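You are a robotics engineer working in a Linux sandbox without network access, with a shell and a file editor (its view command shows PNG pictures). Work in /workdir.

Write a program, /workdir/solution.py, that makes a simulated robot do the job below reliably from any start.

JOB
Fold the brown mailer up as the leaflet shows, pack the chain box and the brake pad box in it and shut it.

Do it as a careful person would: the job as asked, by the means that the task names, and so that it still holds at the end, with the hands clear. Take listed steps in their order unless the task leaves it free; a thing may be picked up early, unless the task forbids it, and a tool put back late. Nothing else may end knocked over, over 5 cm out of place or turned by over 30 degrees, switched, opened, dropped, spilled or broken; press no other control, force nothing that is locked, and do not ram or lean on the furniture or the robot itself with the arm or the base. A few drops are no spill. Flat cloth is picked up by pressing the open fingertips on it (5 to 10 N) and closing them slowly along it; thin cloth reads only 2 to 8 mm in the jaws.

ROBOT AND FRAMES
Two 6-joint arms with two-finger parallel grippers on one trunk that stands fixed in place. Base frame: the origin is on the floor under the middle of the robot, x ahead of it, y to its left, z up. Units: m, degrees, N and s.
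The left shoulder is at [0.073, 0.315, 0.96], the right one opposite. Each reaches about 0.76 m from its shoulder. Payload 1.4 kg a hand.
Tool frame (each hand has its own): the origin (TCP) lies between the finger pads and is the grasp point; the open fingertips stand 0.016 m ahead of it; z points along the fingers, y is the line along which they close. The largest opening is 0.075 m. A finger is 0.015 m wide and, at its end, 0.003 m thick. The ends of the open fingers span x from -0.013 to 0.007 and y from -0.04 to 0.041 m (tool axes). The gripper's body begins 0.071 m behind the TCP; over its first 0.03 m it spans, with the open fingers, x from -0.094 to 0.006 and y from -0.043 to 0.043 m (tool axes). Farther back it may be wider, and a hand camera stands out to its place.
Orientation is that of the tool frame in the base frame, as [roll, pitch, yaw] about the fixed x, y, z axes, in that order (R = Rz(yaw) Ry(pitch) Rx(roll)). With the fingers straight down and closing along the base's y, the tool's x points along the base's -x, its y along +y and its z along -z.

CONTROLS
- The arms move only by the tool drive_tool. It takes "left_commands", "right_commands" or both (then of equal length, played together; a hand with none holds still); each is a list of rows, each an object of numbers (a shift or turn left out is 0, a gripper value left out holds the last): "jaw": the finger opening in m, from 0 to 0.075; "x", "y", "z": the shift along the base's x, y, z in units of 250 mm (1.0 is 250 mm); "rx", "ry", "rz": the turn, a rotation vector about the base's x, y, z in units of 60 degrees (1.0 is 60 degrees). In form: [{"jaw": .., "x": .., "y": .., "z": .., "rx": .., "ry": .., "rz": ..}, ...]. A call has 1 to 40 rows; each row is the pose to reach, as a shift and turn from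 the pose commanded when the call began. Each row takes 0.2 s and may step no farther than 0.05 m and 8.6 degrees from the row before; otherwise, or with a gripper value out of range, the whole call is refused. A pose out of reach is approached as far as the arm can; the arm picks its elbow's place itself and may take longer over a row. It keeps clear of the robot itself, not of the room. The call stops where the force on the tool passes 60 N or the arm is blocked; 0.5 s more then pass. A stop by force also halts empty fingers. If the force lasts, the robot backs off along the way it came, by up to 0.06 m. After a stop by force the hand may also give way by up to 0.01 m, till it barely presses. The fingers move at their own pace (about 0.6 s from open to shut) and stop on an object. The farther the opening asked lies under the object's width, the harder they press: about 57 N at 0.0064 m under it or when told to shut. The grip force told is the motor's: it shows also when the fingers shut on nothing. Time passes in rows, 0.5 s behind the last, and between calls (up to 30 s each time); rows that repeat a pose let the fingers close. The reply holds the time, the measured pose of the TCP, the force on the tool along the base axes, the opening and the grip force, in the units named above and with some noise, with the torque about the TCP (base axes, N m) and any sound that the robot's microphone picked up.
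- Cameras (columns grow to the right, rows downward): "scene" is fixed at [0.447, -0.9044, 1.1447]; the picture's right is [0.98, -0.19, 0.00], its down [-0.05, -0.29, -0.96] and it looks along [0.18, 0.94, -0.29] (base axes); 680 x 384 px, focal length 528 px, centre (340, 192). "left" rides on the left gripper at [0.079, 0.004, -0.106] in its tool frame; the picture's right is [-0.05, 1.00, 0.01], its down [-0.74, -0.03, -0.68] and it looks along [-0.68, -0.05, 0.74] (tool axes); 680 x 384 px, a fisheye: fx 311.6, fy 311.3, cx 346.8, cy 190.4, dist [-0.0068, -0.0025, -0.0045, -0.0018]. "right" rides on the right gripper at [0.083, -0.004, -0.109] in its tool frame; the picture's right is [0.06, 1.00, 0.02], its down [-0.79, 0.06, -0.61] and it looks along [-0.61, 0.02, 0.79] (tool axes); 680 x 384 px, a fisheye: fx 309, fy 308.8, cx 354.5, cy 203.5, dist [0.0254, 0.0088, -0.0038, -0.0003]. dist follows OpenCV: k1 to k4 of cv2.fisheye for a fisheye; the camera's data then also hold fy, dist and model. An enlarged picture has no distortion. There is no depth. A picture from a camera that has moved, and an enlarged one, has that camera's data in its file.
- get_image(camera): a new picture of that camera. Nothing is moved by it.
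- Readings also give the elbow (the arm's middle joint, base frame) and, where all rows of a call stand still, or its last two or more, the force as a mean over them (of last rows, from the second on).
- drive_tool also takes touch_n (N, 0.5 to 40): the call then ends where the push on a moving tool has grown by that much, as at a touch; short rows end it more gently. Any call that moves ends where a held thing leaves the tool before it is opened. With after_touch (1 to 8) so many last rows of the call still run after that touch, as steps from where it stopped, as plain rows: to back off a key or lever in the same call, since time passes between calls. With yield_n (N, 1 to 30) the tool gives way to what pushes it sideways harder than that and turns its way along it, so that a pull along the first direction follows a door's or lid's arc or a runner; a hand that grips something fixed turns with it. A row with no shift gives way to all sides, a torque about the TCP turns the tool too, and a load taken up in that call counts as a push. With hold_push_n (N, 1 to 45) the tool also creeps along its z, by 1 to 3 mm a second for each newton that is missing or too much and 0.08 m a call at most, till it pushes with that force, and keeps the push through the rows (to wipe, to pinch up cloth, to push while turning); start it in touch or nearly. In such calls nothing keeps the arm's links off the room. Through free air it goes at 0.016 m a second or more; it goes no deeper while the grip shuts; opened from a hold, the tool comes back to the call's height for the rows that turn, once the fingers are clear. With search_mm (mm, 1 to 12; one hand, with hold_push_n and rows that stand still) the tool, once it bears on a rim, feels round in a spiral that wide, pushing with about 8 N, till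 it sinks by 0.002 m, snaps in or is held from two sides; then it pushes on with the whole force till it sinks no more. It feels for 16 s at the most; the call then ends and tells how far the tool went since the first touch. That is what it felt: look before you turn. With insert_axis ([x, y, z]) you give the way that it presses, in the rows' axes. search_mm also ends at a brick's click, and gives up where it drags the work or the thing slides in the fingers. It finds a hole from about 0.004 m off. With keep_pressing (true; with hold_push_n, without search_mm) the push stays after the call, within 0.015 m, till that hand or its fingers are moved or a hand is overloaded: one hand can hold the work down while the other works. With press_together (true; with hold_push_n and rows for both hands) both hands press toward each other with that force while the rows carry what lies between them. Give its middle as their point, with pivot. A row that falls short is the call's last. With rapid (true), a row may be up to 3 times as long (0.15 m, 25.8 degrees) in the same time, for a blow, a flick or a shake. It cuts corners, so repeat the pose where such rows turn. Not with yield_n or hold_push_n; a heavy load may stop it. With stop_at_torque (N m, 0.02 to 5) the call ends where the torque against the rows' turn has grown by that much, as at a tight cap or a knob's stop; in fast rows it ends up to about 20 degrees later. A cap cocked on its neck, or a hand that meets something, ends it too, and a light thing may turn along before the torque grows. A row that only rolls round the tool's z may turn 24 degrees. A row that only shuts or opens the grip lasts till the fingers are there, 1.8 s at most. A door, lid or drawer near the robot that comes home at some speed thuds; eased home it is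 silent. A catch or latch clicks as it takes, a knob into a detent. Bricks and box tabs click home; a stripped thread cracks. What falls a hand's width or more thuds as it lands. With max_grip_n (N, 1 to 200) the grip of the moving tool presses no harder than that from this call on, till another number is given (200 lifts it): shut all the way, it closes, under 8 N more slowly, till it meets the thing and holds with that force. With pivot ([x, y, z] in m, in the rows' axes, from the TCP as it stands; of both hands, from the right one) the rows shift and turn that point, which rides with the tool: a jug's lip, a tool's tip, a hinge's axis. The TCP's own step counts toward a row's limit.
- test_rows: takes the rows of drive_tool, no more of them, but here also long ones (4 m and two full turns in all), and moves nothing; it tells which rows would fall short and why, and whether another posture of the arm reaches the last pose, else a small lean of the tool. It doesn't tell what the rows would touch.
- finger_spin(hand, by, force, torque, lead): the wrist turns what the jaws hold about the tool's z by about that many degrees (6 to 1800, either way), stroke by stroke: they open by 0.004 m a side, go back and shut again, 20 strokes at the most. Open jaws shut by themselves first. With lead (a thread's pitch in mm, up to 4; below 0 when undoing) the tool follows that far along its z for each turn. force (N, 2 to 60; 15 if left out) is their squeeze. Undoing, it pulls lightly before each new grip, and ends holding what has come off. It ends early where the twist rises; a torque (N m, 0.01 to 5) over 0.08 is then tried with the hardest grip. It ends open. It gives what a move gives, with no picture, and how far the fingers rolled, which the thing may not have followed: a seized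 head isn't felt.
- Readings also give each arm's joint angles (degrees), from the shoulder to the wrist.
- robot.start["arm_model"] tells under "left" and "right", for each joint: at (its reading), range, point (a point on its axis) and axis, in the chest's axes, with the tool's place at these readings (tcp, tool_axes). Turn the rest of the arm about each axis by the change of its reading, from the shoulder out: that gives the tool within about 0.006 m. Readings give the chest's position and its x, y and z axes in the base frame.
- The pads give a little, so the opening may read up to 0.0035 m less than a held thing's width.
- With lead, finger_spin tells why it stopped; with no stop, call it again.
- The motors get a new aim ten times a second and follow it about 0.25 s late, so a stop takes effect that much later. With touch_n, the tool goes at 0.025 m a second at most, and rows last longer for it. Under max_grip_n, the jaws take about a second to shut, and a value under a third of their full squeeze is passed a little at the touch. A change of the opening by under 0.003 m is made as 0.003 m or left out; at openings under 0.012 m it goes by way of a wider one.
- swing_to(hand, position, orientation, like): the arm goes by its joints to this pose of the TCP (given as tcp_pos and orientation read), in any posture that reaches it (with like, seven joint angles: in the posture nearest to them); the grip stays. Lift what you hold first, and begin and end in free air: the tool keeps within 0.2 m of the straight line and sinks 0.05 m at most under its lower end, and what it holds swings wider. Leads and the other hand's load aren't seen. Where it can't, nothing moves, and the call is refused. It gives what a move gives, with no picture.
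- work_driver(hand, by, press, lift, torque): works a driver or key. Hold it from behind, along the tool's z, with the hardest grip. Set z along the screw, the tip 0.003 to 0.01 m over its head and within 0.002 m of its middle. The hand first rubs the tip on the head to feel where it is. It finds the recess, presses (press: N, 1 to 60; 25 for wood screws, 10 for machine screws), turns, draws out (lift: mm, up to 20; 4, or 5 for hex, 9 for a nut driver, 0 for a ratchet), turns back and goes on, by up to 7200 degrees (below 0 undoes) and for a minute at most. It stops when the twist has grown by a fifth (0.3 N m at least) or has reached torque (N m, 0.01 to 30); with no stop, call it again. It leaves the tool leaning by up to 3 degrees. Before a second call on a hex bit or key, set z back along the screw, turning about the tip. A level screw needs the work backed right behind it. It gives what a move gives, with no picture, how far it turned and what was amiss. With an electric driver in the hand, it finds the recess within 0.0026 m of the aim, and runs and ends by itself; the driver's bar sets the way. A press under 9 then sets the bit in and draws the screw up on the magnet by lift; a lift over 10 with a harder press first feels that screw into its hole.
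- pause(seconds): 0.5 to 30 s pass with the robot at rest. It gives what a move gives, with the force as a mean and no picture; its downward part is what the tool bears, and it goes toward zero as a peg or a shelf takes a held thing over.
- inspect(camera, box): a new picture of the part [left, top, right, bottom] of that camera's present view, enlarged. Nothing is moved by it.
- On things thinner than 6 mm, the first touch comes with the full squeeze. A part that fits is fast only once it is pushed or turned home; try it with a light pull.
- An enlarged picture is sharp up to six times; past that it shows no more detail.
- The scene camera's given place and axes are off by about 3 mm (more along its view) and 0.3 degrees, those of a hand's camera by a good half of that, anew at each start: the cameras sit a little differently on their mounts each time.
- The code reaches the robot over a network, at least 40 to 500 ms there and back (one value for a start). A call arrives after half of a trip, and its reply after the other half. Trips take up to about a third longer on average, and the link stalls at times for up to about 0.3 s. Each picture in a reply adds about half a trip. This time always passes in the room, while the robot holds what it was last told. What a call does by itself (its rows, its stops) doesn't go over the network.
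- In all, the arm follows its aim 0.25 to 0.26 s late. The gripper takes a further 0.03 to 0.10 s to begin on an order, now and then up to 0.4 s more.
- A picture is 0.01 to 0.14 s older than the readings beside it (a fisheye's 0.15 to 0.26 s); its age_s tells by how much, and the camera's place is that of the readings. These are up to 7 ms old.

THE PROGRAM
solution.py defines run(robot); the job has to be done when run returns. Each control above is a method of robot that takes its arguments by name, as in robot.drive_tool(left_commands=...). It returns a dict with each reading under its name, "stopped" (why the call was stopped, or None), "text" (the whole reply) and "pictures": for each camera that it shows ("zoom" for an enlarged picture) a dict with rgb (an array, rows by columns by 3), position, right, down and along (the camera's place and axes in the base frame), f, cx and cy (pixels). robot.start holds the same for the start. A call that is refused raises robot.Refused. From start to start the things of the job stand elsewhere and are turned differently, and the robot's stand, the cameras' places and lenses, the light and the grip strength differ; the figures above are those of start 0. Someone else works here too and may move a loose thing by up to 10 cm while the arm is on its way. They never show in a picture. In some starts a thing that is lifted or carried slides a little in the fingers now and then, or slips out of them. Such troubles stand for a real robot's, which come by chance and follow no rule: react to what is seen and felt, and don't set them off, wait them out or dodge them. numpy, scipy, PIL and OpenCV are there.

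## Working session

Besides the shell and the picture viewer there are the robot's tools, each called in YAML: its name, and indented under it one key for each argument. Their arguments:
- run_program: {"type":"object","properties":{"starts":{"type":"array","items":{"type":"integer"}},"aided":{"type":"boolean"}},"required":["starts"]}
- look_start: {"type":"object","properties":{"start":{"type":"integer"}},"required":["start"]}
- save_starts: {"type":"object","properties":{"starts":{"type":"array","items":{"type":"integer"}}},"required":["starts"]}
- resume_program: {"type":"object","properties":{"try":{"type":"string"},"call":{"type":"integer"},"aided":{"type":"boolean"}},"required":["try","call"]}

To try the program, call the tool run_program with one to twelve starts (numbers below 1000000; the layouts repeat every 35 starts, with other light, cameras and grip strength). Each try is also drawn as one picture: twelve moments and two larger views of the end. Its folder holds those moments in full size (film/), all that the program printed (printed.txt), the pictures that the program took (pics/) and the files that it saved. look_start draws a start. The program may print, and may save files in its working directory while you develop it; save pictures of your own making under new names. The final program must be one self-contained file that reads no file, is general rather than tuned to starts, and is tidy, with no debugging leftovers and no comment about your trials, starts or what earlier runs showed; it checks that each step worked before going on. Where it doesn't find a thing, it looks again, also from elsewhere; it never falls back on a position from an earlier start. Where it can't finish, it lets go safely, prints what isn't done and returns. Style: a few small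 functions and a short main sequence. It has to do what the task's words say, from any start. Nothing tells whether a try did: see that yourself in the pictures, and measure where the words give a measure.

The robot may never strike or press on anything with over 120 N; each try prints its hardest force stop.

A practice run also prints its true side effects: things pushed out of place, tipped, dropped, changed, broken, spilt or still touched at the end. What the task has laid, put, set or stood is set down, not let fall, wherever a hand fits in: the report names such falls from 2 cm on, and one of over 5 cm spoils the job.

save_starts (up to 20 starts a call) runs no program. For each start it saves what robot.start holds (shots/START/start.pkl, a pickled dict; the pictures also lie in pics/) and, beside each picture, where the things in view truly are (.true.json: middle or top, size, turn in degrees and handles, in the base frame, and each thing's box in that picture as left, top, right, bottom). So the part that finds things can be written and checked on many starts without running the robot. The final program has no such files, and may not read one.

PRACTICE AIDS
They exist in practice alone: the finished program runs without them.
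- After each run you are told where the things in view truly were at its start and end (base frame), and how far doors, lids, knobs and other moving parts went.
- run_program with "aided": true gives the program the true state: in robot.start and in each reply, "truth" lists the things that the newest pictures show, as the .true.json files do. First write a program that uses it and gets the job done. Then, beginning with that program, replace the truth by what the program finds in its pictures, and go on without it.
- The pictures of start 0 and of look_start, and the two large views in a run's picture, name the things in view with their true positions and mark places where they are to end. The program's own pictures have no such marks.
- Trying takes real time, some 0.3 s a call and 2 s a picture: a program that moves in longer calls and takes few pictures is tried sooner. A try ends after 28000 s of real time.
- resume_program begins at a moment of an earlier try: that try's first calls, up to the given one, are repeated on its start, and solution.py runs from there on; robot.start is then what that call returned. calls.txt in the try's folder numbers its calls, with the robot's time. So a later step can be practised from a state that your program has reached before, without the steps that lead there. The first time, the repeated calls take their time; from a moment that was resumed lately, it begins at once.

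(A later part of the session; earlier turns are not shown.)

```bash
cd /workdir && cat src/g_around.py src/h_boxes.py
```

```text
# ---------------------------------------------------------------- moving about the mailer

def finger(mailer, side, point, out, toward_robot, jaw=0):
    """A hand that closes along the mailer's x and leans outward, with its outer fingertip at the point."""
    return mailer.hand(side, point, -90, out) @ pose(rot(Y, -toward_robot), (0, side * jaw / 2, 0))


def tongs(mailer, side, point, out, toward_robot=0):
    """A hand that leans outward and closes across the mailer's x, turned about that toward the robot."""
    turn = about(np.multiply(point, (side, 1, 1)), X, toward_robot)
    return mailer.frame @ turn @ inv(mailer.frame) @ mailer.hand(side, point, 0, out)


def way_out(mailer, side, hand, height):
    """From a pose up, outward and to a place beside the mailer where a hand can turn freely."""
    x, y, z = carry(inv(mailer.frame), hand[:3, 3])
    z = max(z, height)
    stops = *[(x, y, z)] * 3, (side * max(side * x, 160), y, z), (185 * side, -15, 130)
    return [pose(hand[:3, :3], point) for point in carry(mailer.frame, stops)]


def withdraw(rig, mailer, side):
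    if rig.arms[side].load.any():
        rig.press({side: 0 * Z})
    if side in rig.came_in:
        if rig.arms[side].opening > rig.arms[side].jaw + 5:
            rig.grip(side, 30)
        rig.trace({side: way_out(mailer, side, rig.arms[side].goal, rig.came_in.pop(side))}, 25)


def approach(rig, mailer, side, target, jaw, height=90):
    withdraw(rig, mailer, side)
    *way, beside = way_out(mailer, side, target, height)
    rig.arms[side].jaw = jaw
    rig.glide({side: beside})
    rig.came_in[side] = height
    rig.trace({side: way[::-1] + [shift(z=up) @ target for up in (6, 3, 0)]}, 20)


def observe(rig, mailer, side, middle=(65, 25, 30)):
    """See where the mailer lies and how its loose creases stand: as they were, or as hoped for after working them."""
    views = []
    doubts = {**{name: 4 for name, angle in mailer.angles.items() if angle % 90}, **dict.fromkeys(mailer.hoped, 10)}
    withdraw(rig, mailer, side)
    for camera in (100, 135, 170):
        views.append(look_at(rig, side, carry(mailer.frame, np.multiply(middle, (side, 1, 1))), 330, 10, -camera * side))
        for moves, astray in (([0], (8, 8, 4)), ([60 * heading(angle) for angle in range(0, 360, 60)], (30, 30, 12))):
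            fits = [fit_mailer(Mailer(mailer.place + move, mailer.mat, {**mailer.angles, **angles}), views, doubts, astray)
                    for move in moves for angles in [mailer.hoped, {}][:1 + bool(mailer.hoped)]]
            fitted, share = max(fits, key=lambda fit: fit[1])
            if share > 0.42:
                mailer.place, mailer.angles, mailer.hoped = fitted.place, fitted.angles, {}
                return
    raise Trouble('the mailer does not look as it should')


def press_on(rig, mailer, side, spot, jaw, height=90):
    approach(rig, mailer, side, spot, jaw, height)
    rig.press({side: -28 * Z})


def hold_down(rig, mailer, side, where=None):
    """Press the mailer on the mat, and see with the other hand that it is still where it was.

    Open fingers press at a given place; else the hand pinches its side wall or, before that stands, presses the floor.
    """
    for _ in range(4):
        if where:
            spot, jaw = mailer.hand(side, (*where, CARD), -where[1] / 3, 34 + where[0] / 25, -where[1] / 3), 70
        elif mailer.angles[INNER[side]] == 90:
            spot, jaw = finger(mailer, side, (89.5, -22, 48), 0, 38), None
        else:
            spot, jaw = mailer.hand(side, (44, 28, CARD), 0, 33, -46), 0
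        if rig.arms[side].push.any() and norm(rig.arms[side].goal - spot) < 10:
            return
        if not where:
            withdraw(rig, mailer, -side)
        pinch_wall(rig, mailer, side, spot) if jaw is None else press_on(rig, mailer, side, spot, jaw)
        observe(rig, mailer, -side)
    raise Trouble('the mailer does not stay under the hand')


def pinch_wall(rig, mailer, side, spot):
    approach(rig, mailer, side, spot, 40)
    rig.grip(side, 0, 25)
    if not 5 < rig.arms[side].opening < 16:
        raise Trouble('a side wall was missed')
    rig.press({side: -15 * Z})


def push_against(rig, mailer, side, outward, down=0):
    """Push along the mailer's x with one hand, while the holding hand pushes back."""
    push = outward * side * mailer.frame[:3, 0]
    rig.press({side: push - down * Z, -side: rig.arms[-side].push * Z - push / 2})


# ---------------------------------------------------------------- making room, packing

def mat_front(mailer, y):
    corners = mailer.mat[np.argsort(mailer.mat[:, 0])[:2]]
    return np.polyval(np.polyfit(corners[:, 1], corners[:, 0], 1), y)


def way_home(mailer):
    """The shift and turn that bring the mailer toward the place where both hands can work on it."""
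    x, y, yaw = mailer.place
    return np.r_[max(412, mat_front(mailer, 0) + 15) - x, -y, np.clip(wrap(-90 - yaw), -55, 55)]


def find_box(rig, mailer, name):
    """Look for a box on one side of the mailer, then on the other."""
    for side in rig.arms:
        withdraw(rig, mailer, side)
    for side in (LEFT, RIGHT) if name == CHAIN else (RIGHT, LEFT):
        for x, y in ((410, 310), (410, 430), (360, 210), (470, 210)):
            place = spot_box(look_at(rig, side, np.array([x, -side * y, 0]), 380, -5, -100 * side), name)
            if place is not None:
                return place
        rig.park(side)
    raise Trouble('the %s is not to be seen' % name)


def box_grasp(arm, place):
    home = bearing(arm.points[0][:2] - place[:2]) + 15 * arm.side
    camera = home + wrap(place[2] - home, 180)
    return hand_at((*place[:2], 4), camera, 25, camera)


def holds_box(arm, name):
    if abs(arm.opening - BOX_SIZE[name][1]) > 12:
        raise Trouble('the %s is not in the hand' % name)


def take_box(rig, name, place):
    """Close in on a box, looking again on the way, and pick it up; returns the side of the hand that has it."""
    side = LEFT if place[1] > 0 else RIGHT
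    arm = rig.arms[side]
    rig.park(-side)
    for distance in (260, 185):
        place = spot_box(look_at(rig, side, np.r_[place[:2], 18], distance, 6, bearing(box_grasp(arm, place)[:3, 0])), name)
        if place is None:
            raise Trouble('the %s is no longer there' % name)
    arm.pickup = box_grasp(arm, place)
    rig.trace({side: [shift(z=up) @ arm.pickup for up in (26, 4, 0)]}, 20)
    if arm.lag[2] < -6:
        raise Trouble('a finger came down on the %s' % name)
    rig.grip(side, 0, 7)
    rig.wait(1)
    rig.rise(side, height=22)
    holds_box(arm, name)
    return side


def clear_box(rig, mailer, name):
    """Stand a box well to the side, unless it lies there."""
    place = find_box(rig, mailer, name)
    if abs(place[1]) < 275 + BOX_SIZE[name][0] / 2:
        side = take_box(rig, name, place)
        y = -side * (300 + BOX_SIZE[name][0] / 2)
        spot = hand_at((max(340, mat_front(mailer, y) + 80), y, 4), -90 * side, 25, -90 * side)
        rig.reach({side: spot}, 0, 35)
        rig.grip(side, 75)
        rig.rise(side, height=120)
        place = find_box(rig, mailer, name)
    return abs(place[1]) >= 275 + BOX_SIZE[name][0] / 2


def slide_blank(rig, mailer, move):
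    """Slide the flat blank with a fingertip in each of two opposite nooks of its outline.

    A half-leaning finger digs itself into the mat, so a hand stands either upright or very flat.
    """
    def nook(side, part, gap=4):
        return carry(lying(*mailer.place + part * move), side * np.r_[139.4 + gap, np.copysign(55.3 + gap, move[2]), 0])

    def at(side, part, gap=4):
        point, shoulder = nook(side, part, gap), rig.arms[side].points[0]
        toward, distance = bearing(shoulder - point), norm((shoulder - point)[:2])
        if norm((shoulder - nook(side, 0))[:2]) < 400:
            return hand_at(point, -105 * side, np.interp(distance, (425, 540), (-3, 25)), toward)
        return hand_at(point, toward + 80 * side, np.interp(distance, (320, 420), (5, 54)), toward)

    rig.reach({side: at(side, 0, 10) for side in rig.arms}, 0, 60)
    rig.press(dict.fromkeys(rig.arms, -2 * Z))
    for part in np.linspace(0, 1, 3 + int(norm(move * (1, 1, 3)) / 10)):
        rig.trace({side: [at(side, part)] for side in rig.arms}, 6)
        if max(norm(arm.lag) for arm in rig.arms.values()) > 22:
            break
    else:
        for _ in range(2):
            rig.press({side: arm.push + (0.3, 0.3, 0) * arm.lag for side, arm in rig.arms.items()})
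    rig.rise(LEFT, RIGHT, height=120)
    mailer.place = mailer.place + part * move


def square_blank(rig, mailer):
    """Lay the blank square before the robot."""
    for slack in (1, 1, 1.2, 1.5, 2, 2):
        rig.park(LEFT)
        view = look_at(rig, RIGHT, carry(mailer.frame, (0, 50, 0)), 350, 5)
        fits = [fit_mailer(Mailer(place, mailer.mat), [view], {}) for place in (mailer.place, search_blank(view))]
        mailer.place = max(fits, key=lambda fit: fit[1])[0].place
        rig.park(RIGHT)
        if (abs(way_home(mailer)) / slack < (10, 15, 4)).all():
            return True
        slide_blank(rig, mailer, way_home(mailer))
    return False


def square_tray(rig, mailer):
    """Slide a tray that has strayed back by its front wall."""
    side = LEFT if mailer.place[1] > 0 else RIGHT
    point = behind_wall(mailer, FRONT, mailer.angles[FRONT], 35, 45, -CARD / 2)
    withdraw(rig, mailer, -side)
    rig.park(-side)
    approach(rig, mailer, side, tongs(mailer, side, point, 25), 40)
    rig.grip(side, 0, 30)
    mailer.place = mailer.place + way_home(mailer)
    rig.trace({side: [tongs(mailer, side, point, 25)]}, 5)
    rig.grip(side, 40)
    observe(rig, mailer, side)


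def pack_box(rig, mailer, name, floor):
    """Set a box down in the tray, at the given height, and see that it lies there."""
    side = take_box(rig, name, find_box(rig, mailer, name))
    arm = rig.arms[side]
    observe(rig, mailer, -side)
    rig.park(-side)
    rig.rise(side, height=110)
    approach(rig, mailer, side, tongs(mailer, side, (0, 10, floor + 12), 22, 16), 0, 100)
    rig.grip(side, max(arm.opening, 50) + 12)
    rig.trace({side: [arm.goal @ shift(z=-50)]})
    withdraw(rig, mailer, side)
    place = spot_box(look_at(rig, side, carry(mailer.frame, (0, 0, floor)), 380, -6, -135 * side), name, floor)
    return place is not None and norm((place - mailer.place)[:2]) < 40
```

```bash
cd /workdir && cat src/i_walls.py src/j_sides.py src/k_lid.py src/l_main.py
```

```text
# ---------------------------------------------------------------- the front and back walls

def behind_wall(mailer, wall, angle, x, radius, under):
    return mailer.spot(wall, (x, (54 + radius) * PANELS[wall][2][1], -under), {FLOOR: 0, wall: angle})


def lift_wing(rig, mailer, side):
    """Push a finger's pad against a wing's edge and bend it up, so that a finger fits under it."""
    def edge(angle, gap=0):
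        return finger(mailer, side, mailer.spot(WING[RIGHT], (135.4 + gap, 175, -0.5), {WING[RIGHT]: angle}), 8, 30, 40)

    inward = -side * mailer.frame[:3, 0]
    hold_down(rig, mailer, -side, (45, 170))
    approach(rig, mailer, side, edge(0, 5), 40)
    mailer.hoped = {WING[side]: 22}
    rig.press({side: -4 * Z})
    rig.arms[side].push = 11 * inward - 3 * Z
    rig.trace({side: [edge(0)]}, 1)
    rig.arms[side].push = 11 * inward
    rig.trace({side: [edge(15), edge(28)]}, 4)
    rig.arms[side].push = 7 * inward
    rig.trace({side: [edge(42)]}, 4)
    rig.ease(side, [edge(30), edge(25, 15)], 4)
    observe(rig, mailer, side, (70, 80, 0))
    return mailer.angles[WING[side]] > 10


def bend_back(rig, mailer, side):
    """Slide one finger in under a wing and bend the back wall part way up by the lid."""
    hold_down(rig, mailer, -side, (10, -5))
    approach(rig, mailer, side, finger(mailer, side, (146, 172, 4), 64, 25, 72), 72, 40)
    rig.trace({side: [finger(mailer, side, (92, 166, 5), 64, 25, 72)]})
    arc = [finger(mailer, side, behind_wall(mailer, BACK, angle, x, 108, under), lean, slant, 72)
           for angle, x, under, lean, slant in ((4, 80, 0, 66, 25), (8, 66, 5, 68, 25), (16, 60, 7, 72, 20),
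                                                (30, 60, 9, 76, 15), (48, 60, 10, 76, 15), (66, 60, 10, 76, 15),
                                                (84, 60, 10, 76, 15), (30, 175, 9, 76, 15))]
    mailer.hoped = {BACK: 34, WING[side]: 15}
    rig.labour(side, arc[:7], 8)
    rig.ease(side, arc[5:2:-1] + arc[7:])
    observe(rig, mailer, side, (50, 60, 30))
    return mailer.angles[BACK] > 26


def tip_up(rig, mailer, side):
    """Press the bent-up lid down on the mat: the blank rocks over, and the front wall stands clear of the mat."""
    arc = [finger(mailer, side, behind_wall(mailer, BACK, part * mailer.angles[BACK], 122, 112, -3), 0, 34, 72)
           for part in (1.5, 1, 0.6, 0.3)]
    withdraw(rig, mailer, -side)
    approach(rig, mailer, side, arc[0], 72, 130)
    mailer.hoped = {FLOOR: mailer.angles[BACK]}
    rig.trace({side: arc}, 6)
    rig.wait(2)
    rig.trace({side: arc[::-1]})
    observe(rig, mailer, side)
    if mailer.angles[FLOOR] < 10:
        raise Trouble('the blank did not rock over')


def raise_front(rig, mailer, side):
    """Crease the front wall far past upright and hold it there, as the card springs back."""
    if mailer.angles[FRONT] < 20:
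        tip_up(rig, mailer, side)
    arc = [mailer.hand(side, behind_wall(mailer, FRONT, angle, 45, np.interp(angle, (10, 70), (42, 47)), np.interp(angle, (10, 30, 90), (5, 12, 3))),
                       0, 42, np.interp(angle, (50, 130), (-65, -25)))
           for angle in (10, 25, 40, 55, 70, 85, 100, 115, 130, 143, 148, 148)]
    approach(rig, mailer, side, shift(*20 * Z - 18 * mailer.frame[:3, 1]) @ arc[0], 0, 130)
    rig.trace({side: arc[:1]})
    press_on(rig, mailer, -side, tongs(mailer, -side, (-10, 38, CARD + 0.5), 35), 26)
    mailer.angles[FLOOR], mailer.hoped = 0, {FRONT: 85}
    rig.labour(side, arc, 10)
    rig.wait(20)
    rig.ease(side, arc[:3:-1])
    observe(rig, mailer, side, (50, 0, 30))
    return mailer.angles[FRONT] > 80


def raise_back(rig, mailer, side):
    """Crease the back wall likewise, by the lid, holding the blank by a side strip."""
    def at(angle, x=None):
        radius, under = np.interp(angle, (115, 143), (105, 70)), np.interp(angle, (45, 90, 140), (14, 10, 5))
        point = behind_wall(mailer, BACK, angle, x or np.interp(angle, (85, 130), (60, 30)), radius, under)
        lean, slant = np.interp(angle, (18, 40, 85, 130), (66, 72, 72, 55)), np.interp(angle, (20, 70), (25, 12))
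        return finger(mailer, side, point, lean, slant)

    hold_down(rig, mailer, -side, (204, 0))
    arc = [at(angle) for angle in (28, 40, 55, 70, 85, 100, 115, 130, 143, 148, 148)]
    approach(rig, mailer, side, at(28, 175), 0)
    mailer.hoped = {BACK: 85, WING[-side]: 10}
    rig.labour(side, arc, 10)
    rig.wait(20)
    rig.ease(side, arc[:1:-1] + [at(55, 175)])
    observe(rig, mailer, side)
    return mailer.angles[BACK] > 82.5


# ---------------------------------------------------------------- the ears and the side walls

def fold_ear(rig, mailer, side, ear):
    def at(angle, out=0):
        flat_point = 129, way * np.interp(angle, (10, 60, 145), (66, 73, 64)), np.interp(angle, (0, 70), (-6, -4))
        point = mailer.spot(ear[RIGHT], flat_point, {ear[RIGHT]: angle, wall: np.interp(angle, (0, 30), (84, 88))})
        if wall == BACK:
            return mailer.hand(side, point + out * X, -90, 53, np.interp(angle, (-15, 35, 145), (-10, -45, -60)))
        return mailer.hand(side, point + out * X, 0, 44, np.interp(angle, (0, 100), (-45, 0)))

    wall, way = (BACK, 1) if ear is BACK_EAR else (FRONT, -1)
    hold_down(rig, mailer, -side)
    approach(rig, mailer, side, at(-28, 35), 0)
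    mailer.hoped = {ear[side]: 82}
    rig.labour(side, [at(angle) for angle in (-28, -10, 10, 35, 60, 85, 110, 130, 146)], 5)
    rig.wait(12)
    rig.ease(side, [at(125), at(105), at(85), at(50), at(35, 45)])
    observe(rig, mailer, side, (50, 30 - 40 * way, 30))
    return mailer.angles[ear[side]] > 55


def square_walls(rig, mailer, side):
    """Push the front wall upright again, and the back wall by its lid, pinching the wing flat with that."""
    def wing(x, angle):
        return tongs(mailer, side, behind_wall(mailer, BACK, angle, x, 125, -1.5), 68)

    hold_down(rig, mailer, -side)
    if mailer.angles[FRONT] != 90:
        push = [mailer.hand(side, (75, y, 45), 0, 44, -45) for y in (-85, -57, -85)]
        approach(rig, mailer, side, push[0], 0)
        rig.trace({side: push[1:2]}, 4)
        rig.trace({side: push[2:]}, 4)
    approach(rig, mailer, side, wing(62, 86), 75)
    rig.grip(side, 0)
    rig.trace({side: [wing(62, 90)]}, 3)
    rig.grip(side, 60)
    rig.trace({side: [wing(165, 88)]}, 20)


def strip_gap(mailer, side):
    return mailer.spot(INNER[side], (223.4 * side, 0, 0))[2]


def lift_strip(rig, mailer, side):
    """Push a finger's pad against a side strip's end and bend the strip up, so that a finger fits under it."""
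    def at(x, z, lean):
        return finger(mailer, side, (x, 0, z), lean, 14, 40)

    hold_down(rig, mailer, -side)
    approach(rig, mailer, side, at(228, -0.5, 10), 40)
    mailer.hoped = {OUTER[side]: 6, RIM[side]: 6, INNER[side]: 6}
    rig.trace({side: [at(223.4, -0.5, 10)]}, 1.5)
    push_against(rig, mailer, side, -9, 3)
    rig.trace({side: [at(222, 15, 10), at(217, 30, 12)]}, 2)
    rig.arms[side].push = -2.5 * side * mailer.frame[:3, 0]
    rig.trace({side: [at(210, 42, 28), at(202, 58, 40), at(193, 70, 44)]}, 3)
    rig.ease(side, [at(245, 25, 44)])
    push_against(rig, mailer, side, 0)
    observe(rig, mailer, side, (130, 0, 0))
    return strip_gap(mailer, side) > 12


def roll_in(rig, mailer, side):
    """Raise the outer wall from under the strip's end; one finger then holds it while the other rolls the rest in."""
    def under(angle):
        point = (93.3, -10, 0) + (77 + angle / 15) * rot(Y, -angle) @ X
        jaw = np.interp(angle, (35, 80), (0, 43))
        return jaw, finger(mailer, side, point, np.interp(angle, (4, 70), (53, 60)), 25, -jaw)

    def astride(z, lean, jaw=25):
        return jaw, finger(mailer, side, (96, -10, z), lean, 25, jaw)

    approach(rig, mailer, side, finger(mailer, side, (240, -10, 7), 53, 25), 0)
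    rig.trace({side: [under(4)[1]]})
    for jaw, target in (*map(under, range(8, 93, 12)), astride(54, 60, 32),
                        *map(astride, (58, 57, 56, 54, 50, 41, 32, 22), (60, 45, 30, 15, 0, 0, 0, 0))):
        rig.arms[side].jaw = jaw
        rig.labour(side, [target], 8)
    rig.ease(side, [finger(mailer, side, (87, -10, 22), 0, 25)])


def seat_tabs(rig, side):
    """Squeeze the rolled wall until its tabs have crept over the floor to their slots, then pull it down into them."""
    arm, rig.clicks = rig.arms[side], 0
    for _ in range(6):
        rig.grip(side, 0)
        rig.wait(6)
        if arm.opening < 11:
            break
        rig.grip(side, 34)
    if not 6 < arm.opening < 11:
        raise Trouble('the %s did not roll in' % INNER[side])
    rig.press({side: -35 * Z})
    for force in (200, 35, 25, 18, 12):
        if rig.clicks < 2:
            rig.grip(side, 0, force)
            rig.wait(2)
    return rig.clicks >= 2


def lock_side(rig, mailer, side):
    """Roll a side strip in over the ears and see that it stays."""
    ready = all(mailer.angles[ear[side]] > 55 or fold_ear(rig, mailer, side, ear) for ear in (BACK_EAR, FRONT_EAR))
    square_walls(rig, mailer, side)
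    if not (ready and (strip_gap(mailer, side) > 12 or lift_strip(rig, mailer, side))):
        return False
    hold_down(rig, mailer, -side)
    rig.clicks, mailer.hoped = 0, {OUTER[side]: 52, RIM[side]: 38, INNER[side]: 72}
    roll_in(rig, mailer, side)
    if mailer.angles[INNER[-side]] != 90:
        rig.press({-side: 0 * Z})
        rig.trace({-side: [rig.arms[-side].goal @ shift(z=-90)]}, 20)
        press_on(rig, mailer, -side, tongs(mailer, -side, (122, -5, CARD), 42), 60, 15)
    for _ in range(3):
        seat_tabs(rig, mailer, side)
        if rig.clicks >= 2:
            locked = FRONT, BACK, *(part[side] for part in (FRONT_EAR, BACK_EAR, OUTER, RIM, INNER))
            mailer.angles, mailer.hoped = {**mailer.angles, **dict.fromkeys(locked, 90)}, {}
            break
    observe(rig, mailer, side)
    return rig.clicks >= 2


# ---------------------------------------------------------------- shutting the lid

def fold_wing(rig, mailer, side):
    """Swing a wing round with one fingertip; the other finger comes to back the lid."""
    def at(angle):
        tip = mailer.spot(WING[RIGHT], (122, 178, -2), {BACK: 89, LID: 0, WING[RIGHT]: angle})
        rig.arms[side].jaw = jaw = 58 - tip[1] if angle > 90 else 43
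        return tongs(mailer, side, tip + jaw / 2 * Y, 62)

    hold_down(rig, mailer, -side)
    approach(rig, mailer, side, at(-15), 43)
    mailer.hoped = {WING[side]: 93}
    for angle in (15, 40, 65, 90, 110, 125, 140, 152, 162):
        rig.labour(side, [at(angle)], 6)
    rig.wait(12)
    for jaw in (35, 55, 75):
        rig.arms[side].jaw = jaw
        rig.ease(side, [tongs(mailer, side, (50, 60 - jaw / 2, 125), 62)], 4)
    withdraw(rig, mailer, side)
    withdraw(rig, mailer, -side)
    observe(rig, mailer, side, (60, 30, 110))
    return mailer.angles[WING[side]] > 80


def fold_flap(rig, mailer, side):
    """Pinch the tuck flap and turn it about its crease."""
    def at(lid, flap, y=231):
        return tongs(mailer, side, mailer.spot(FLAP, (20, y, 1.5), {BACK: 89, LID: lid, FLAP: flap}), 45, lid + flap)

    approach(rig, mailer, side, at(0, 0), 50)
    mailer.hoped = {LID: -1, FLAP: 51}
    rig.grip(side, 0, 25)
    rig.press({side: -8 * Z})
    rig.trace({side: [at(0, 30), at(-6, 60), at(-15, 91)]}, 3)
    rig.wait(20)
    rig.trace({side: [at(-8, 75), at(-2, 52)]}, 3)
    rig.press({side: 0 * Z})
    rig.grip(side, 20)
    rig.trace({side: [at(0, 50, 295)]})
    observe(rig, mailer, side, (60, 30, 130))
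    return mailer.angles[FLAP] > 42


def tuck_flap(rig, mailer, side):
    """With one finger on the flap and one on the lid, bend the flap on and bring it in behind the front wall."""
    arc = [tongs(mailer, side, mailer.spot(FLAP, (25, 264, -3), {LID: lid, FLAP: flap}) + 25 * Y, 45)
           for lid, flap in ((0, 25), (0, 48), (6, 55), (8, 65), (8, 77), (8, 90), (8, 102))]
    approach(rig, mailer, side, arc[0], 50, 130)
    rig.labour(side, arc[1:], 6)
    for lid in (18, 30, 40, 50, 58, 66):
        angles = {LID: lid, FLAP: 108}
        front, back = mailer.spot(FLAP, (25, 260, -1), angles), mailer.spot(LID, (25, 186, -1), angles)
        rig.arms[side].jaw = norm(back - front)
        rig.labour(side, [tongs(mailer, side, (front + back) / 2, 45, bearing((back - front)[1:]))], 4)
    mailer.angles.update({LID: 50, FLAP: 64})
    mailer.hoped = {LID: 91, FLAP: 88}


def shut_lid(rig, mailer, side):
    """One hand tucks the flap in; the other takes the lid over and presses it home."""
    tuck_flap(rig, mailer, side)
    arc = [tongs(mailer, -side, mailer.spot(LID, (55, 200, -3), {LID: angle}), 50) for angle in (45, 60, 68, 75, 82, 90)]
    approach(rig, mailer, -side, arc[0], 0, 110)
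    rig.labour(-side, arc[1:4], 6)
    rig.arms[side].jaw += 10
    rig.ease(side, [rig.arms[side].goal @ shift(0, -5 * side, -40)], 4)
    withdraw(rig, mailer, side)
    rig.labour(-side, arc[4:])
    rig.press({-side: -8 * Z})
    rig.wait(10)
    withdraw(rig, mailer, -side)
    rig.wait(5)
    observe(rig, mailer, side)
    return mailer.angles[LID] > 85


# ---------------------------------------------------------------- the job

STEPS = [
    ('moving the chain box aside', clear_box, CHAIN),
    ('moving the brake pad box aside', clear_box, PADS),
    ('laying the blank square', square_blank),
    ('lifting a wing', lift_wing, RIGHT),
    ('bending the back wall', bend_back, RIGHT),
    ('raising the front wall', raise_front, RIGHT),
    ('raising the back wall', raise_back, LEFT),
    *(('folding the ' + ear[side], fold_ear, side, ear) for side in (RIGHT, LEFT) for ear in (BACK_EAR, FRONT_EAR)),
    *(('locking the ' + INNER[side], lock_side, side) for side in (LEFT, RIGHT)),
    ('packing the chain box', pack_box, CHAIN, CARD),
    ('packing the brake pad box', pack_box, PADS, CARD + BOX_SIZE[CHAIN][2]),
    *(('folding the ' + WING[side], fold_wing, side) for side in (LEFT, RIGHT)),
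    ('folding the tuck flap', fold_flap, RIGHT),
    ('shutting the lid', shut_lid, RIGHT),
]


def let_go(rig, mailer):
    """Set a held box back where it lay, open the fingers and take the hands clear, the holding one last."""
    for side, arm in sorted(rig.arms.items(), key=lambda entry: -entry[1].push[2]):
        with suppress(Trouble, rig.robot.Refused):
            if arm.opening > arm.jaw + 35:
                rig.reach({side: arm.pickup}, 0, max(25, arm.goal[2, 3]))
            rig.press({side: 0 * Z})
            rig.grip(side, arm.opening + 20)
            rig.trace({side: [arm.goal @ shift(z=-30)]})
        with suppress(Trouble, rig.robot.Refused):
            withdraw(rig, mailer, side)
            rig.rise(side)


def attempt(rig, mailer, what, step, *arguments):
    """Repeat a step until it is seen to have worked."""
    for _ in range(4):
        try:
            if mailer.hoped:
                observe(rig, mailer, LEFT if 'left' in what else RIGHT)
            if mailer.angles[BACK] > 70 and (abs(way_home(mailer)) > (25, 35, 12)).any():
                square_tray(rig, mailer)
            if step(rig, mailer, *arguments):
                return
            reason = 'it did not come out right'
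        except (Trouble, rig.robot.Refused) as trouble:
            reason = trouble
            let_go(rig, mailer)
    raise Trouble('%s failed: %s' % (what, reason))
```

```bash
cd /workdir && cat src/e_vision.py src/f_survey.py
```

```text
# ---------------------------------------------------------------- pictures

def sample(image, pixels):
    flat = pixels.reshape(-1, pixels.shape[-2], 2).astype(np.float32)
    return cv2.remap(image, flat, None, cv2.INTER_LINEAR).reshape(pixels.shape[:-1] + image.shape[2:])


def blurred(image, sigma):
    return cv2.GaussianBlur(image.astype(np.float32), (0, 0), sigma)


FINGER = np.array([(8, 34, 3), (8, 44, 3), (-8, 34, 3), (-50, 34, -50), (12, 50, -28), (14, 62, -55)])


class View:
    """A picture of a hand's camera, with the places that show the mat and that may show card."""

    def __init__(self, picture, arm):
        self.picture, self.arm, self.joints, self.reading = picture, arm, arm.joints, arm.reading
        self.camera = self.placed(arm.errors)
        self.rgb = blurred(picture['rgb'], 0.6)
        red, green, blue = cv2.split(blurred(picture['rgb'], 1.5) + 10)
        self.blueness = np.log(blue / green)
        plain = (green > 60) & (self.blueness < 0.05)
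        self.mat_tint = arm.mat_tint or np.percentile(np.log(red / green)[plain], 4)
        self.redness = np.log(red / green) - self.mat_tint
        self.mat = blurred(plain & (self.redness < 0.16), 1)
        self.card = blurred((red > 80) & (self.redness > 0.23), 1)

    def placed(self, errors):
        return self.arm.correction(self.joints, errors) @ self.reading @ pose(rot(errors[10:13])) @ self.arm.mount

    def pixels(self, points, camera=None):
        camera, picture = self.camera if camera is None else camera, self.picture
        rays = (points - camera[:3, 3]) @ camera[:3, :3]
        across = np.hypot(rays[..., 0], rays[..., 1]) + 1e-9
        angle = np.arctan2(across, rays[..., 2])
        radius = np.where(angle < 1.15, angle * np.polyval([*picture['dist'][::-1], 1], angle ** 2), 9)
        focal, centre = (picture['f'], picture['fy']), (picture['cx'] - 0.5, picture['cy'] - 0.5)
        return rays[..., :2] * (radius / across)[..., None] * focal + centre

    @cached_property
    def edges(self):
        """For three blurs, the strength and the doubled direction of the edges, those of the own fingers left out."""
        shades = np.log(blurred(self.picture['rgb'], 1) + 15)
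        down, right = np.gradient(shades, axis=(0, 1))
        edges = np.dstack([(down ** 2 - right ** 2).sum(2), -2 * (down * right).sum(2)])
        edges /= blurred((down ** 2 + right ** 2).sum(2), 3)[..., None] + 0.002
        for side in (LEFT, RIGHT):
            cv2.fillConvexPoly(edges, cv2.convexHull(np.int32(self.pixels(FINGER * (1, side, 1), self.arm.mount))), 0)
        return {blur: blurred(edges, blur) for blur in (1, 2, 4)}

    def across(self, points, normals, camera=None):
        """The pixels of points on level edges and the edges' outward normals in the picture."""
        pixels = self.pixels(points, camera)
        along = self.pixels(points + np.cross(Z, normals), camera) - pixels
        return pixels, along[:, ::-1] * (-1, 1) / (norm(along, axis=1)[:, None] + 1e-9)


def level_grid(cell, height):
    return np.stack(np.meshgrid(np.arange(0, 1000, cell), np.arange(-700, 700, cell), height, indexing='ij'), -1)[:, :, 0]


def patches(mask, grid):
    """The outlines of a mask's patches, as places on the grid."""
    contours = cv2.findContours(np.uint8(mask), cv2.RETR_EXTERNAL, cv2.CHAIN_APPROX_NONE)[0]
    return [np.float32(grid[contour[:, 0, 1], contour[:, 0, 0], :2]) for contour in contours if len(contour) > 50]


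CELL = 4
GRID = level_grid(CELL, 0)
BLANK_EDGE, BLANK_NORMALS = (np.vstack(part) for part in zip(*EDGES.values()))


def search_blank(view):
    """Roughly where the flat blank lies, by its outline against the mat."""
    pixels = view.pixels(GRID)
    mat, card = sample(view.mat, pixels), sample(view.card, pixels)
    best = (-np.inf, None)
    for yaw in range(0, 360, 5):
        shape = np.zeros((161, 161), np.float32)
        for *_, outline in PANELS.values():
            cv2.fillConvexPoly(shape, np.int32(80.5 + (outline @ rot(Z, yaw)[:2, :2].T)[:, ::-1] / CELL), 1)
        ring = cv2.dilate(shape, np.ones((17, 17))) - shape
        score = cv2.matchTemplate(card - 2 * mat, shape, cv2.TM_CCORR) + 3 * cv2.matchTemplate(mat, ring, cv2.TM_CCORR)
        _, top, _, (column, row) = cv2.minMaxLoc(score)
        best = max(best, (top, (*GRID[row + 80, column + 80, :2], wrap(yaw))))
    return np.array(best[1], float)


def peak(profiles):
    """The height and the fractional index of each row's highest value."""
    index = np.clip(profiles.argmax(1), 1, profiles.shape[1] - 2)
    before, top, after = (profiles[np.arange(len(index)), index + k] for k in (-1, 0, 1))
    return top, index + np.clip((before - after) / (2 * (before - 2 * top + after) - 1e-6), -1, 1)


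def sight_blank(view, camera, doubt):
    """The camera's pose in the flat blank's frame and its weight, from a guess off by up to doubt degrees."""
    edge, normals = BLANK_EDGE + CARD * Z, BLANK_NORMALS

    def contrast(trial):
        inner, outer = (view.pixels(edge[::3] + gap * normals[::3], trial) for gap in (-7, 7))
        return sample(view.card, inner) @ sample(view.mat, outer)

    turns = np.arange(-doubt, doubt + 0.1)
    camera = max((camera @ pose(rot((a, b, c))) for a in turns for b in turns for c in turns[::2]), key=contrast)
    near_mat, red = cv2.dilate(view.mat, np.ones((5, 5))), view.rgb[..., 0].copy()
    for reach in (16, 12, 8, 5, 3, 2, 2):
        pixels, out = view.across(edge, normals, camera)
        line = pixels[:, None] + np.arange(-reach - 1, reach + 1.1, 0.5)[:, None] * out[:, None]
        likely = sample(view.card, line - 3 * out[:, None]) * sample(near_mat, line + 3 * out[:, None]) > 0.3
        shades = sample(red, line)
        drop, index = peak((shades[:, :-2] - shades[:, 2:]) * likely[:, 1:-1])
        seen = (drop > 10) & (pixels > 3).all(1) & (pixels < np.subtract(red.shape[::-1], 4)).all(1)
        found = pixels + (index / 2 - reach - 0.4)[:, None] * out
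        for _ in range(3):
            miss, slope = jacobian(lambda move: ((view.pixels(edge[seen], camera @ twist(move)) - found[seen])
                                                 * out[seen]).sum(1), np.zeros(6))
            weighted = slope.T / (1 + (5 * miss / reach) ** 2)
            weight = weighted @ slope + 0.02 * np.eye(6)
            camera = camera @ twist(-np.linalg.solve(weight, weighted @ miss))
    if (abs(miss) < 1).sum() < max(100, 0.8 * seen.sum()):
        return None
    return camera, np.linalg.cholesky(inv(0.5 * inv(weight) + np.diag([0.1] * 3 + [0.004] * 3))).T


def align_camera(arm, views):
    """Correct the camera's place on the hand by where it shows the open fingertips."""
    tips, found = np.array([(4.2, -39.2, -1), (4.2, 39.2, -1)]), []
    mean, steps = np.mean([view.rgb[..., 1] for view in views], 0), np.arange(-10, 10, 0.125)
    for guess in views[0].pixels(tips, arm.mount):
        patch = guess + np.stack(np.meshgrid(steps, steps + 3), -1)
        shades = sample(mean, patch)
        found.append(patch[2 * shades < np.median(shades[:40]) + np.percentile(shades, 2)][:400].mean(0))
    miss, slope = jacobian(lambda move: (views[0].pixels(tips, arm.mount @ shift(*move)) - found).ravel(), np.zeros(3))
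    move = -np.linalg.lstsq(slope, miss, rcond=None)[0]
    if norm(move) < 9:
        arm.mount = arm.mount @ shift(*move)


def calibrate(arms, place, sights):
    """Fit both arms' errors and the blank's place to the cameras' poses as seen against the blank."""
    size = len(USUAL_ERRORS)
    usual, spread = np.r_[place, USUAL_ERRORS, USUAL_ERRORS], np.r_[[100] * 3, ERROR_SPREAD, ERROR_SPREAD]
    values = np.r_[place, arms[LEFT].errors, arms[RIGHT].errors]
    for _ in range(2):
        normal, pull = np.diag(spread ** -2.0), (usual - values) / spread ** 2
        for view, camera, weight in sights:
            own = np.r_[:3, 3 + size * (view.arm.side == RIGHT) + np.arange(size)]
            miss, slope = jacobian(lambda v: weight @ untwist(inv(lying(*v[:3]) @ camera) @ view.placed(v[3:])),
                                   values[own])
            normal[np.ix_(own, own)] += slope.T @ slope
            pull[own] -= slope.T @ miss
        values = values + np.linalg.solve(normal, pull)
    place, arms[LEFT].errors, arms[RIGHT].errors = np.split(values, [3, 3 + size])
    return place


def find_mat(views):
    """The mat's corners."""
    votes = sum(sample(view.mat - 0.7 * (view.rgb.max(2) > 60), view.pixels(GRID)) for view in views)
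    outline = max(patches(blurred(votes > 0.1, 3) > 0.5, GRID), key=cv2.contourArea)
    return cv2.boxPoints(cv2.minAreaRect(outline)).astype(float)


CHAIN, PADS = 'chain box', 'brake pad box'
BOX_SIZE = {CHAIN: (125, 52, 19), PADS: (73, 48, 17)}


def spot_box(view, name, floor=0):
    """Where a box lies (x, y, yaw): a patch of its size that keeps its shape over a wide range of tints."""
    grid = level_grid(2, floor + BOX_SIZE[name][2])
    pixels = view.pixels(grid)
    tint = sample((view.blueness + 0.3 if name == CHAIN else view.redness - 0.3) * (view.rgb.max(2) > 40), pixels)
    tint[norm(grid[..., :2] - view.camera[:2, 3], axis=-1) > 380] = 0
    found = []
    for level in np.arange(0.05, tint.max(), 0.02):
        for outline in patches(tint > level, grid):
            centre, size, yaw = cv2.minAreaRect(outline)
            excess = np.subtract(sorted(size, reverse=True), BOX_SIZE[name][:2])
            if abs(excess).max() < 13 and cv2.contourArea(outline) > 0.8 * np.prod(size):
                found.append(np.r_[centre, yaw + 90 * (size[1] > size[0])])
    alike = max(([other for other in found if norm((other - one)[:2]) < 8] for one in found), key=len, default=[])
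    return alike[len(alike) // 2] if len(alike) >= 3 else None


def seam(outline):
    """Pairs of points along an outline, in the middle of the card, and a third one inside it."""
    return np.array([[(*(start + part * run + step), CARD / 2) for step in (0, run / norm(run), -3 * normal)]
                     for start, run, normal in zip(*sides_of(outline)) for part in np.arange(2, norm(run), 5) / norm(run)])


SEAMS = {name: seam(outline) for name, (*_, outline) in PANELS.items()}


def in_sight(mailer, eye, points):
    """Which points, in the mailer's frame, are not hidden by any of its panels."""
    clear = np.ones(len(points), bool)
    for name, fold in list(mailer.folds().items())[1:]:
        near, far = carry(inv(mailer.frame @ fold), eye), carry(inv(fold), points)
        crossing = far + (near - far) * (far[:, 2] / (far[:, 2] - near[2]))[:, None]
        clear &= (far[:, 2] * np.sign(near[2]) > -CARD) | (outside(PANELS[name][3], crossing) > 0)
    return clear


def agreement(view, guess, points, blur):
    """For trial sets of seam points near those of a guess: the length that edges bear out, and the length in view."""
    seams = guess.seams()
    here, ahead, inside = view.pixels(carry(guess.frame, seams)).transpose(1, 0, 2)
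    turn = 2 * np.arctan2(*(ahead - here).T[::-1])
    seen = in_sight(guess, view.camera[:3, 3], seams[:, 0])
    pixels = view.pixels(points[:, seen])
    along = (sample(view.edges[blur], pixels) * np.c_[np.cos(turn), np.sin(turn)][seen]).sum(-1)
    cells = np.zeros((len(points), 120 * 70), np.float32)  # so that no edge counts twice
    np.put_along_axis(cells, np.int32(pixels / 6).clip(0, (119, 69)) @ (1, 120), along, 1)
    return np.array([cells.sum(1) - sample(view.mat, pixels + (inside - here)[seen]).sum(1) / 2, (cells != 0).sum(1)])


def fit_mailer(mailer, views, doubts, astray=(8, 8, 4)):
    """Fit the place and the doubtful creases to the pictures, by ever narrower random trials.

    Returns the fitted mailer and the share of its seams that the pictures bear out.
    """
    def trial(values):
        return Mailer(values[:3], mailer.mat, {**mailer.angles, **dict(zip(doubts, values[3:]))})

    random = np.random.default_rng(0)
    values = usual = np.r_[mailer.place, [mailer.angles[name] for name in doubts]]
    spread = np.r_[astray, list(doubts.values())]
    scatter = np.diag(spread ** 2.0)
    for blur in (4, 4, 4, 4, 2, 2, 2, 2, 1, 1, 1, 1):
        points, slope = jacobian(lambda v: carry(lying(*v[:3]), trial(v).seams()[:, 0]).ravel(), values)
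        moves = random.multivariate_normal(0 * values, scatter, 300)
        points = np.float32(points + moves @ slope.T).reshape(len(moves), -1, 3)
        scores, lengths = sum(agreement(view, trial(values), points, blur) for view in views)
        scores = scores - (((values + moves - usual) / spread) ** 2).sum(1)
        best = moves[np.argsort(scores)[-30:]]
        values, scatter = values + best.mean(0), 0.15 * scatter + 0.85 * best.T @ best / len(best)
    return trial(values), scores.mean() / (1 + lengths.mean())


def viewpoint(arm, attitude, target, distance):
    """The hand's pose, turned as given, from which its camera sees the target beyond the fingertips."""
    return shift(*(target - carry(attitude @ arm.mount, (0, -min(0.22 * distance, 0.55 * (distance - 150)), distance)))) @ attitude


def look_at(rig, side, target, distance, lean, camera=None):
    """A view of a point from the given bearing or else from the shoulder's, with at least so much lean."""
    arm = rig.arms[side]
    camera = bearing(arm.points[0] - target) if camera is None else camera
    arm.jaw = 75
    rig.glide({side: arm.handiest(viewpoint(arm, hand_at(target, camera, lean + more, camera), target, distance)
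                                  for more in range(0, 40, 3))})
    return rig.look(side)


def survey_poses(arm, mailer, count=9):
    """Poses from which the blank is in view, as different from each other as the arm allows."""
    random, found = np.random.default_rng(0), []
    middle = carry(mailer.frame, (0, 50, 0))
    home = bearing(arm.points[0] - middle)
    for _ in range(400):
        roll, lean, tilt, distance = random.uniform((-100, -10, -45, 260), (100, 55, 45, 400))
        attitude = pose(rot(heading(home), tilt)) @ hand_at((0, 0, 0), home + roll, lean, home)
        target = viewpoint(arm, attitude, middle, distance)
        parts = carry(target, [(0, 0, 0), (100, 0, -130), (-45, 0, -190)])
        if parts[:, 2].min() > 110 and parts[:, 0].min() > 230 and parts[:, 0].max() < mailer.place[0] + 180:
            joints, margin = arm.solve(target)
            if margin > 6 and joints[2] > 75 and (arm.side * parts[:, 1]).max() < 190:
                found.append((joints * (3, 2, 1, 1.5, 1.5, 0.7), target))
    chosen = found[:1]
    while 0 < len(chosen) < count:
        chosen.append(max(found, key=lambda new: min(norm(new[0] - old[0]) for old in chosen)))
    return [target for joints, target in sorted(chosen, key=lambda entry: entry[0][5])]


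def spot_blank(rig, side):
    """Look for the flat blank from one place after another."""
    arm = rig.arms[side]
    for y, turn in ((80, 0), (200, 40), (-20, 0), (120, 80)):
        rig.glide({side: hand_at((400, -y * side, 260), 180 + turn * side, 20, 180 + turn * side)})
        view = rig.look(side)
        place = search_blank(view)
        sight = sight_blank(view, inv(lying(*place)) @ view.camera, 4)
        if sight:
            arm.mat_tint = view.mat_tint
            return place, (view, *sight)
    raise Trouble('the flat mailer is not to be seen')


def survey(rig):
    """Find the flat blank and, with it as the pattern, each arm's errors."""
    sights = []
    for side, arm in rig.arms.items():
        rig.park(-side)
        guess, sight = spot_blank(rig, side)
        place = calibrate(rig.arms, place if sights else guess, sights + [sight])
        sights.append(sight)
        for number, target in enumerate(survey_poses(arm, Mailer(place))):
            rig.glide({side: target})
            view = rig.look(side)
            sight = sight_blank(view, inv(lying(*place)) @ view.camera, 6 if number < 3 else 2)
            if sight:
                sights.append((view, *sight))
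                place = calibrate(rig.arms, place, sights)
        align_camera(arm, [view for view, *_ in sights if view.arm is arm])
    place = calibrate(rig.arms, place, sights)
    return Mailer(place, find_mat([view for view, *_ in sights])), sights
```

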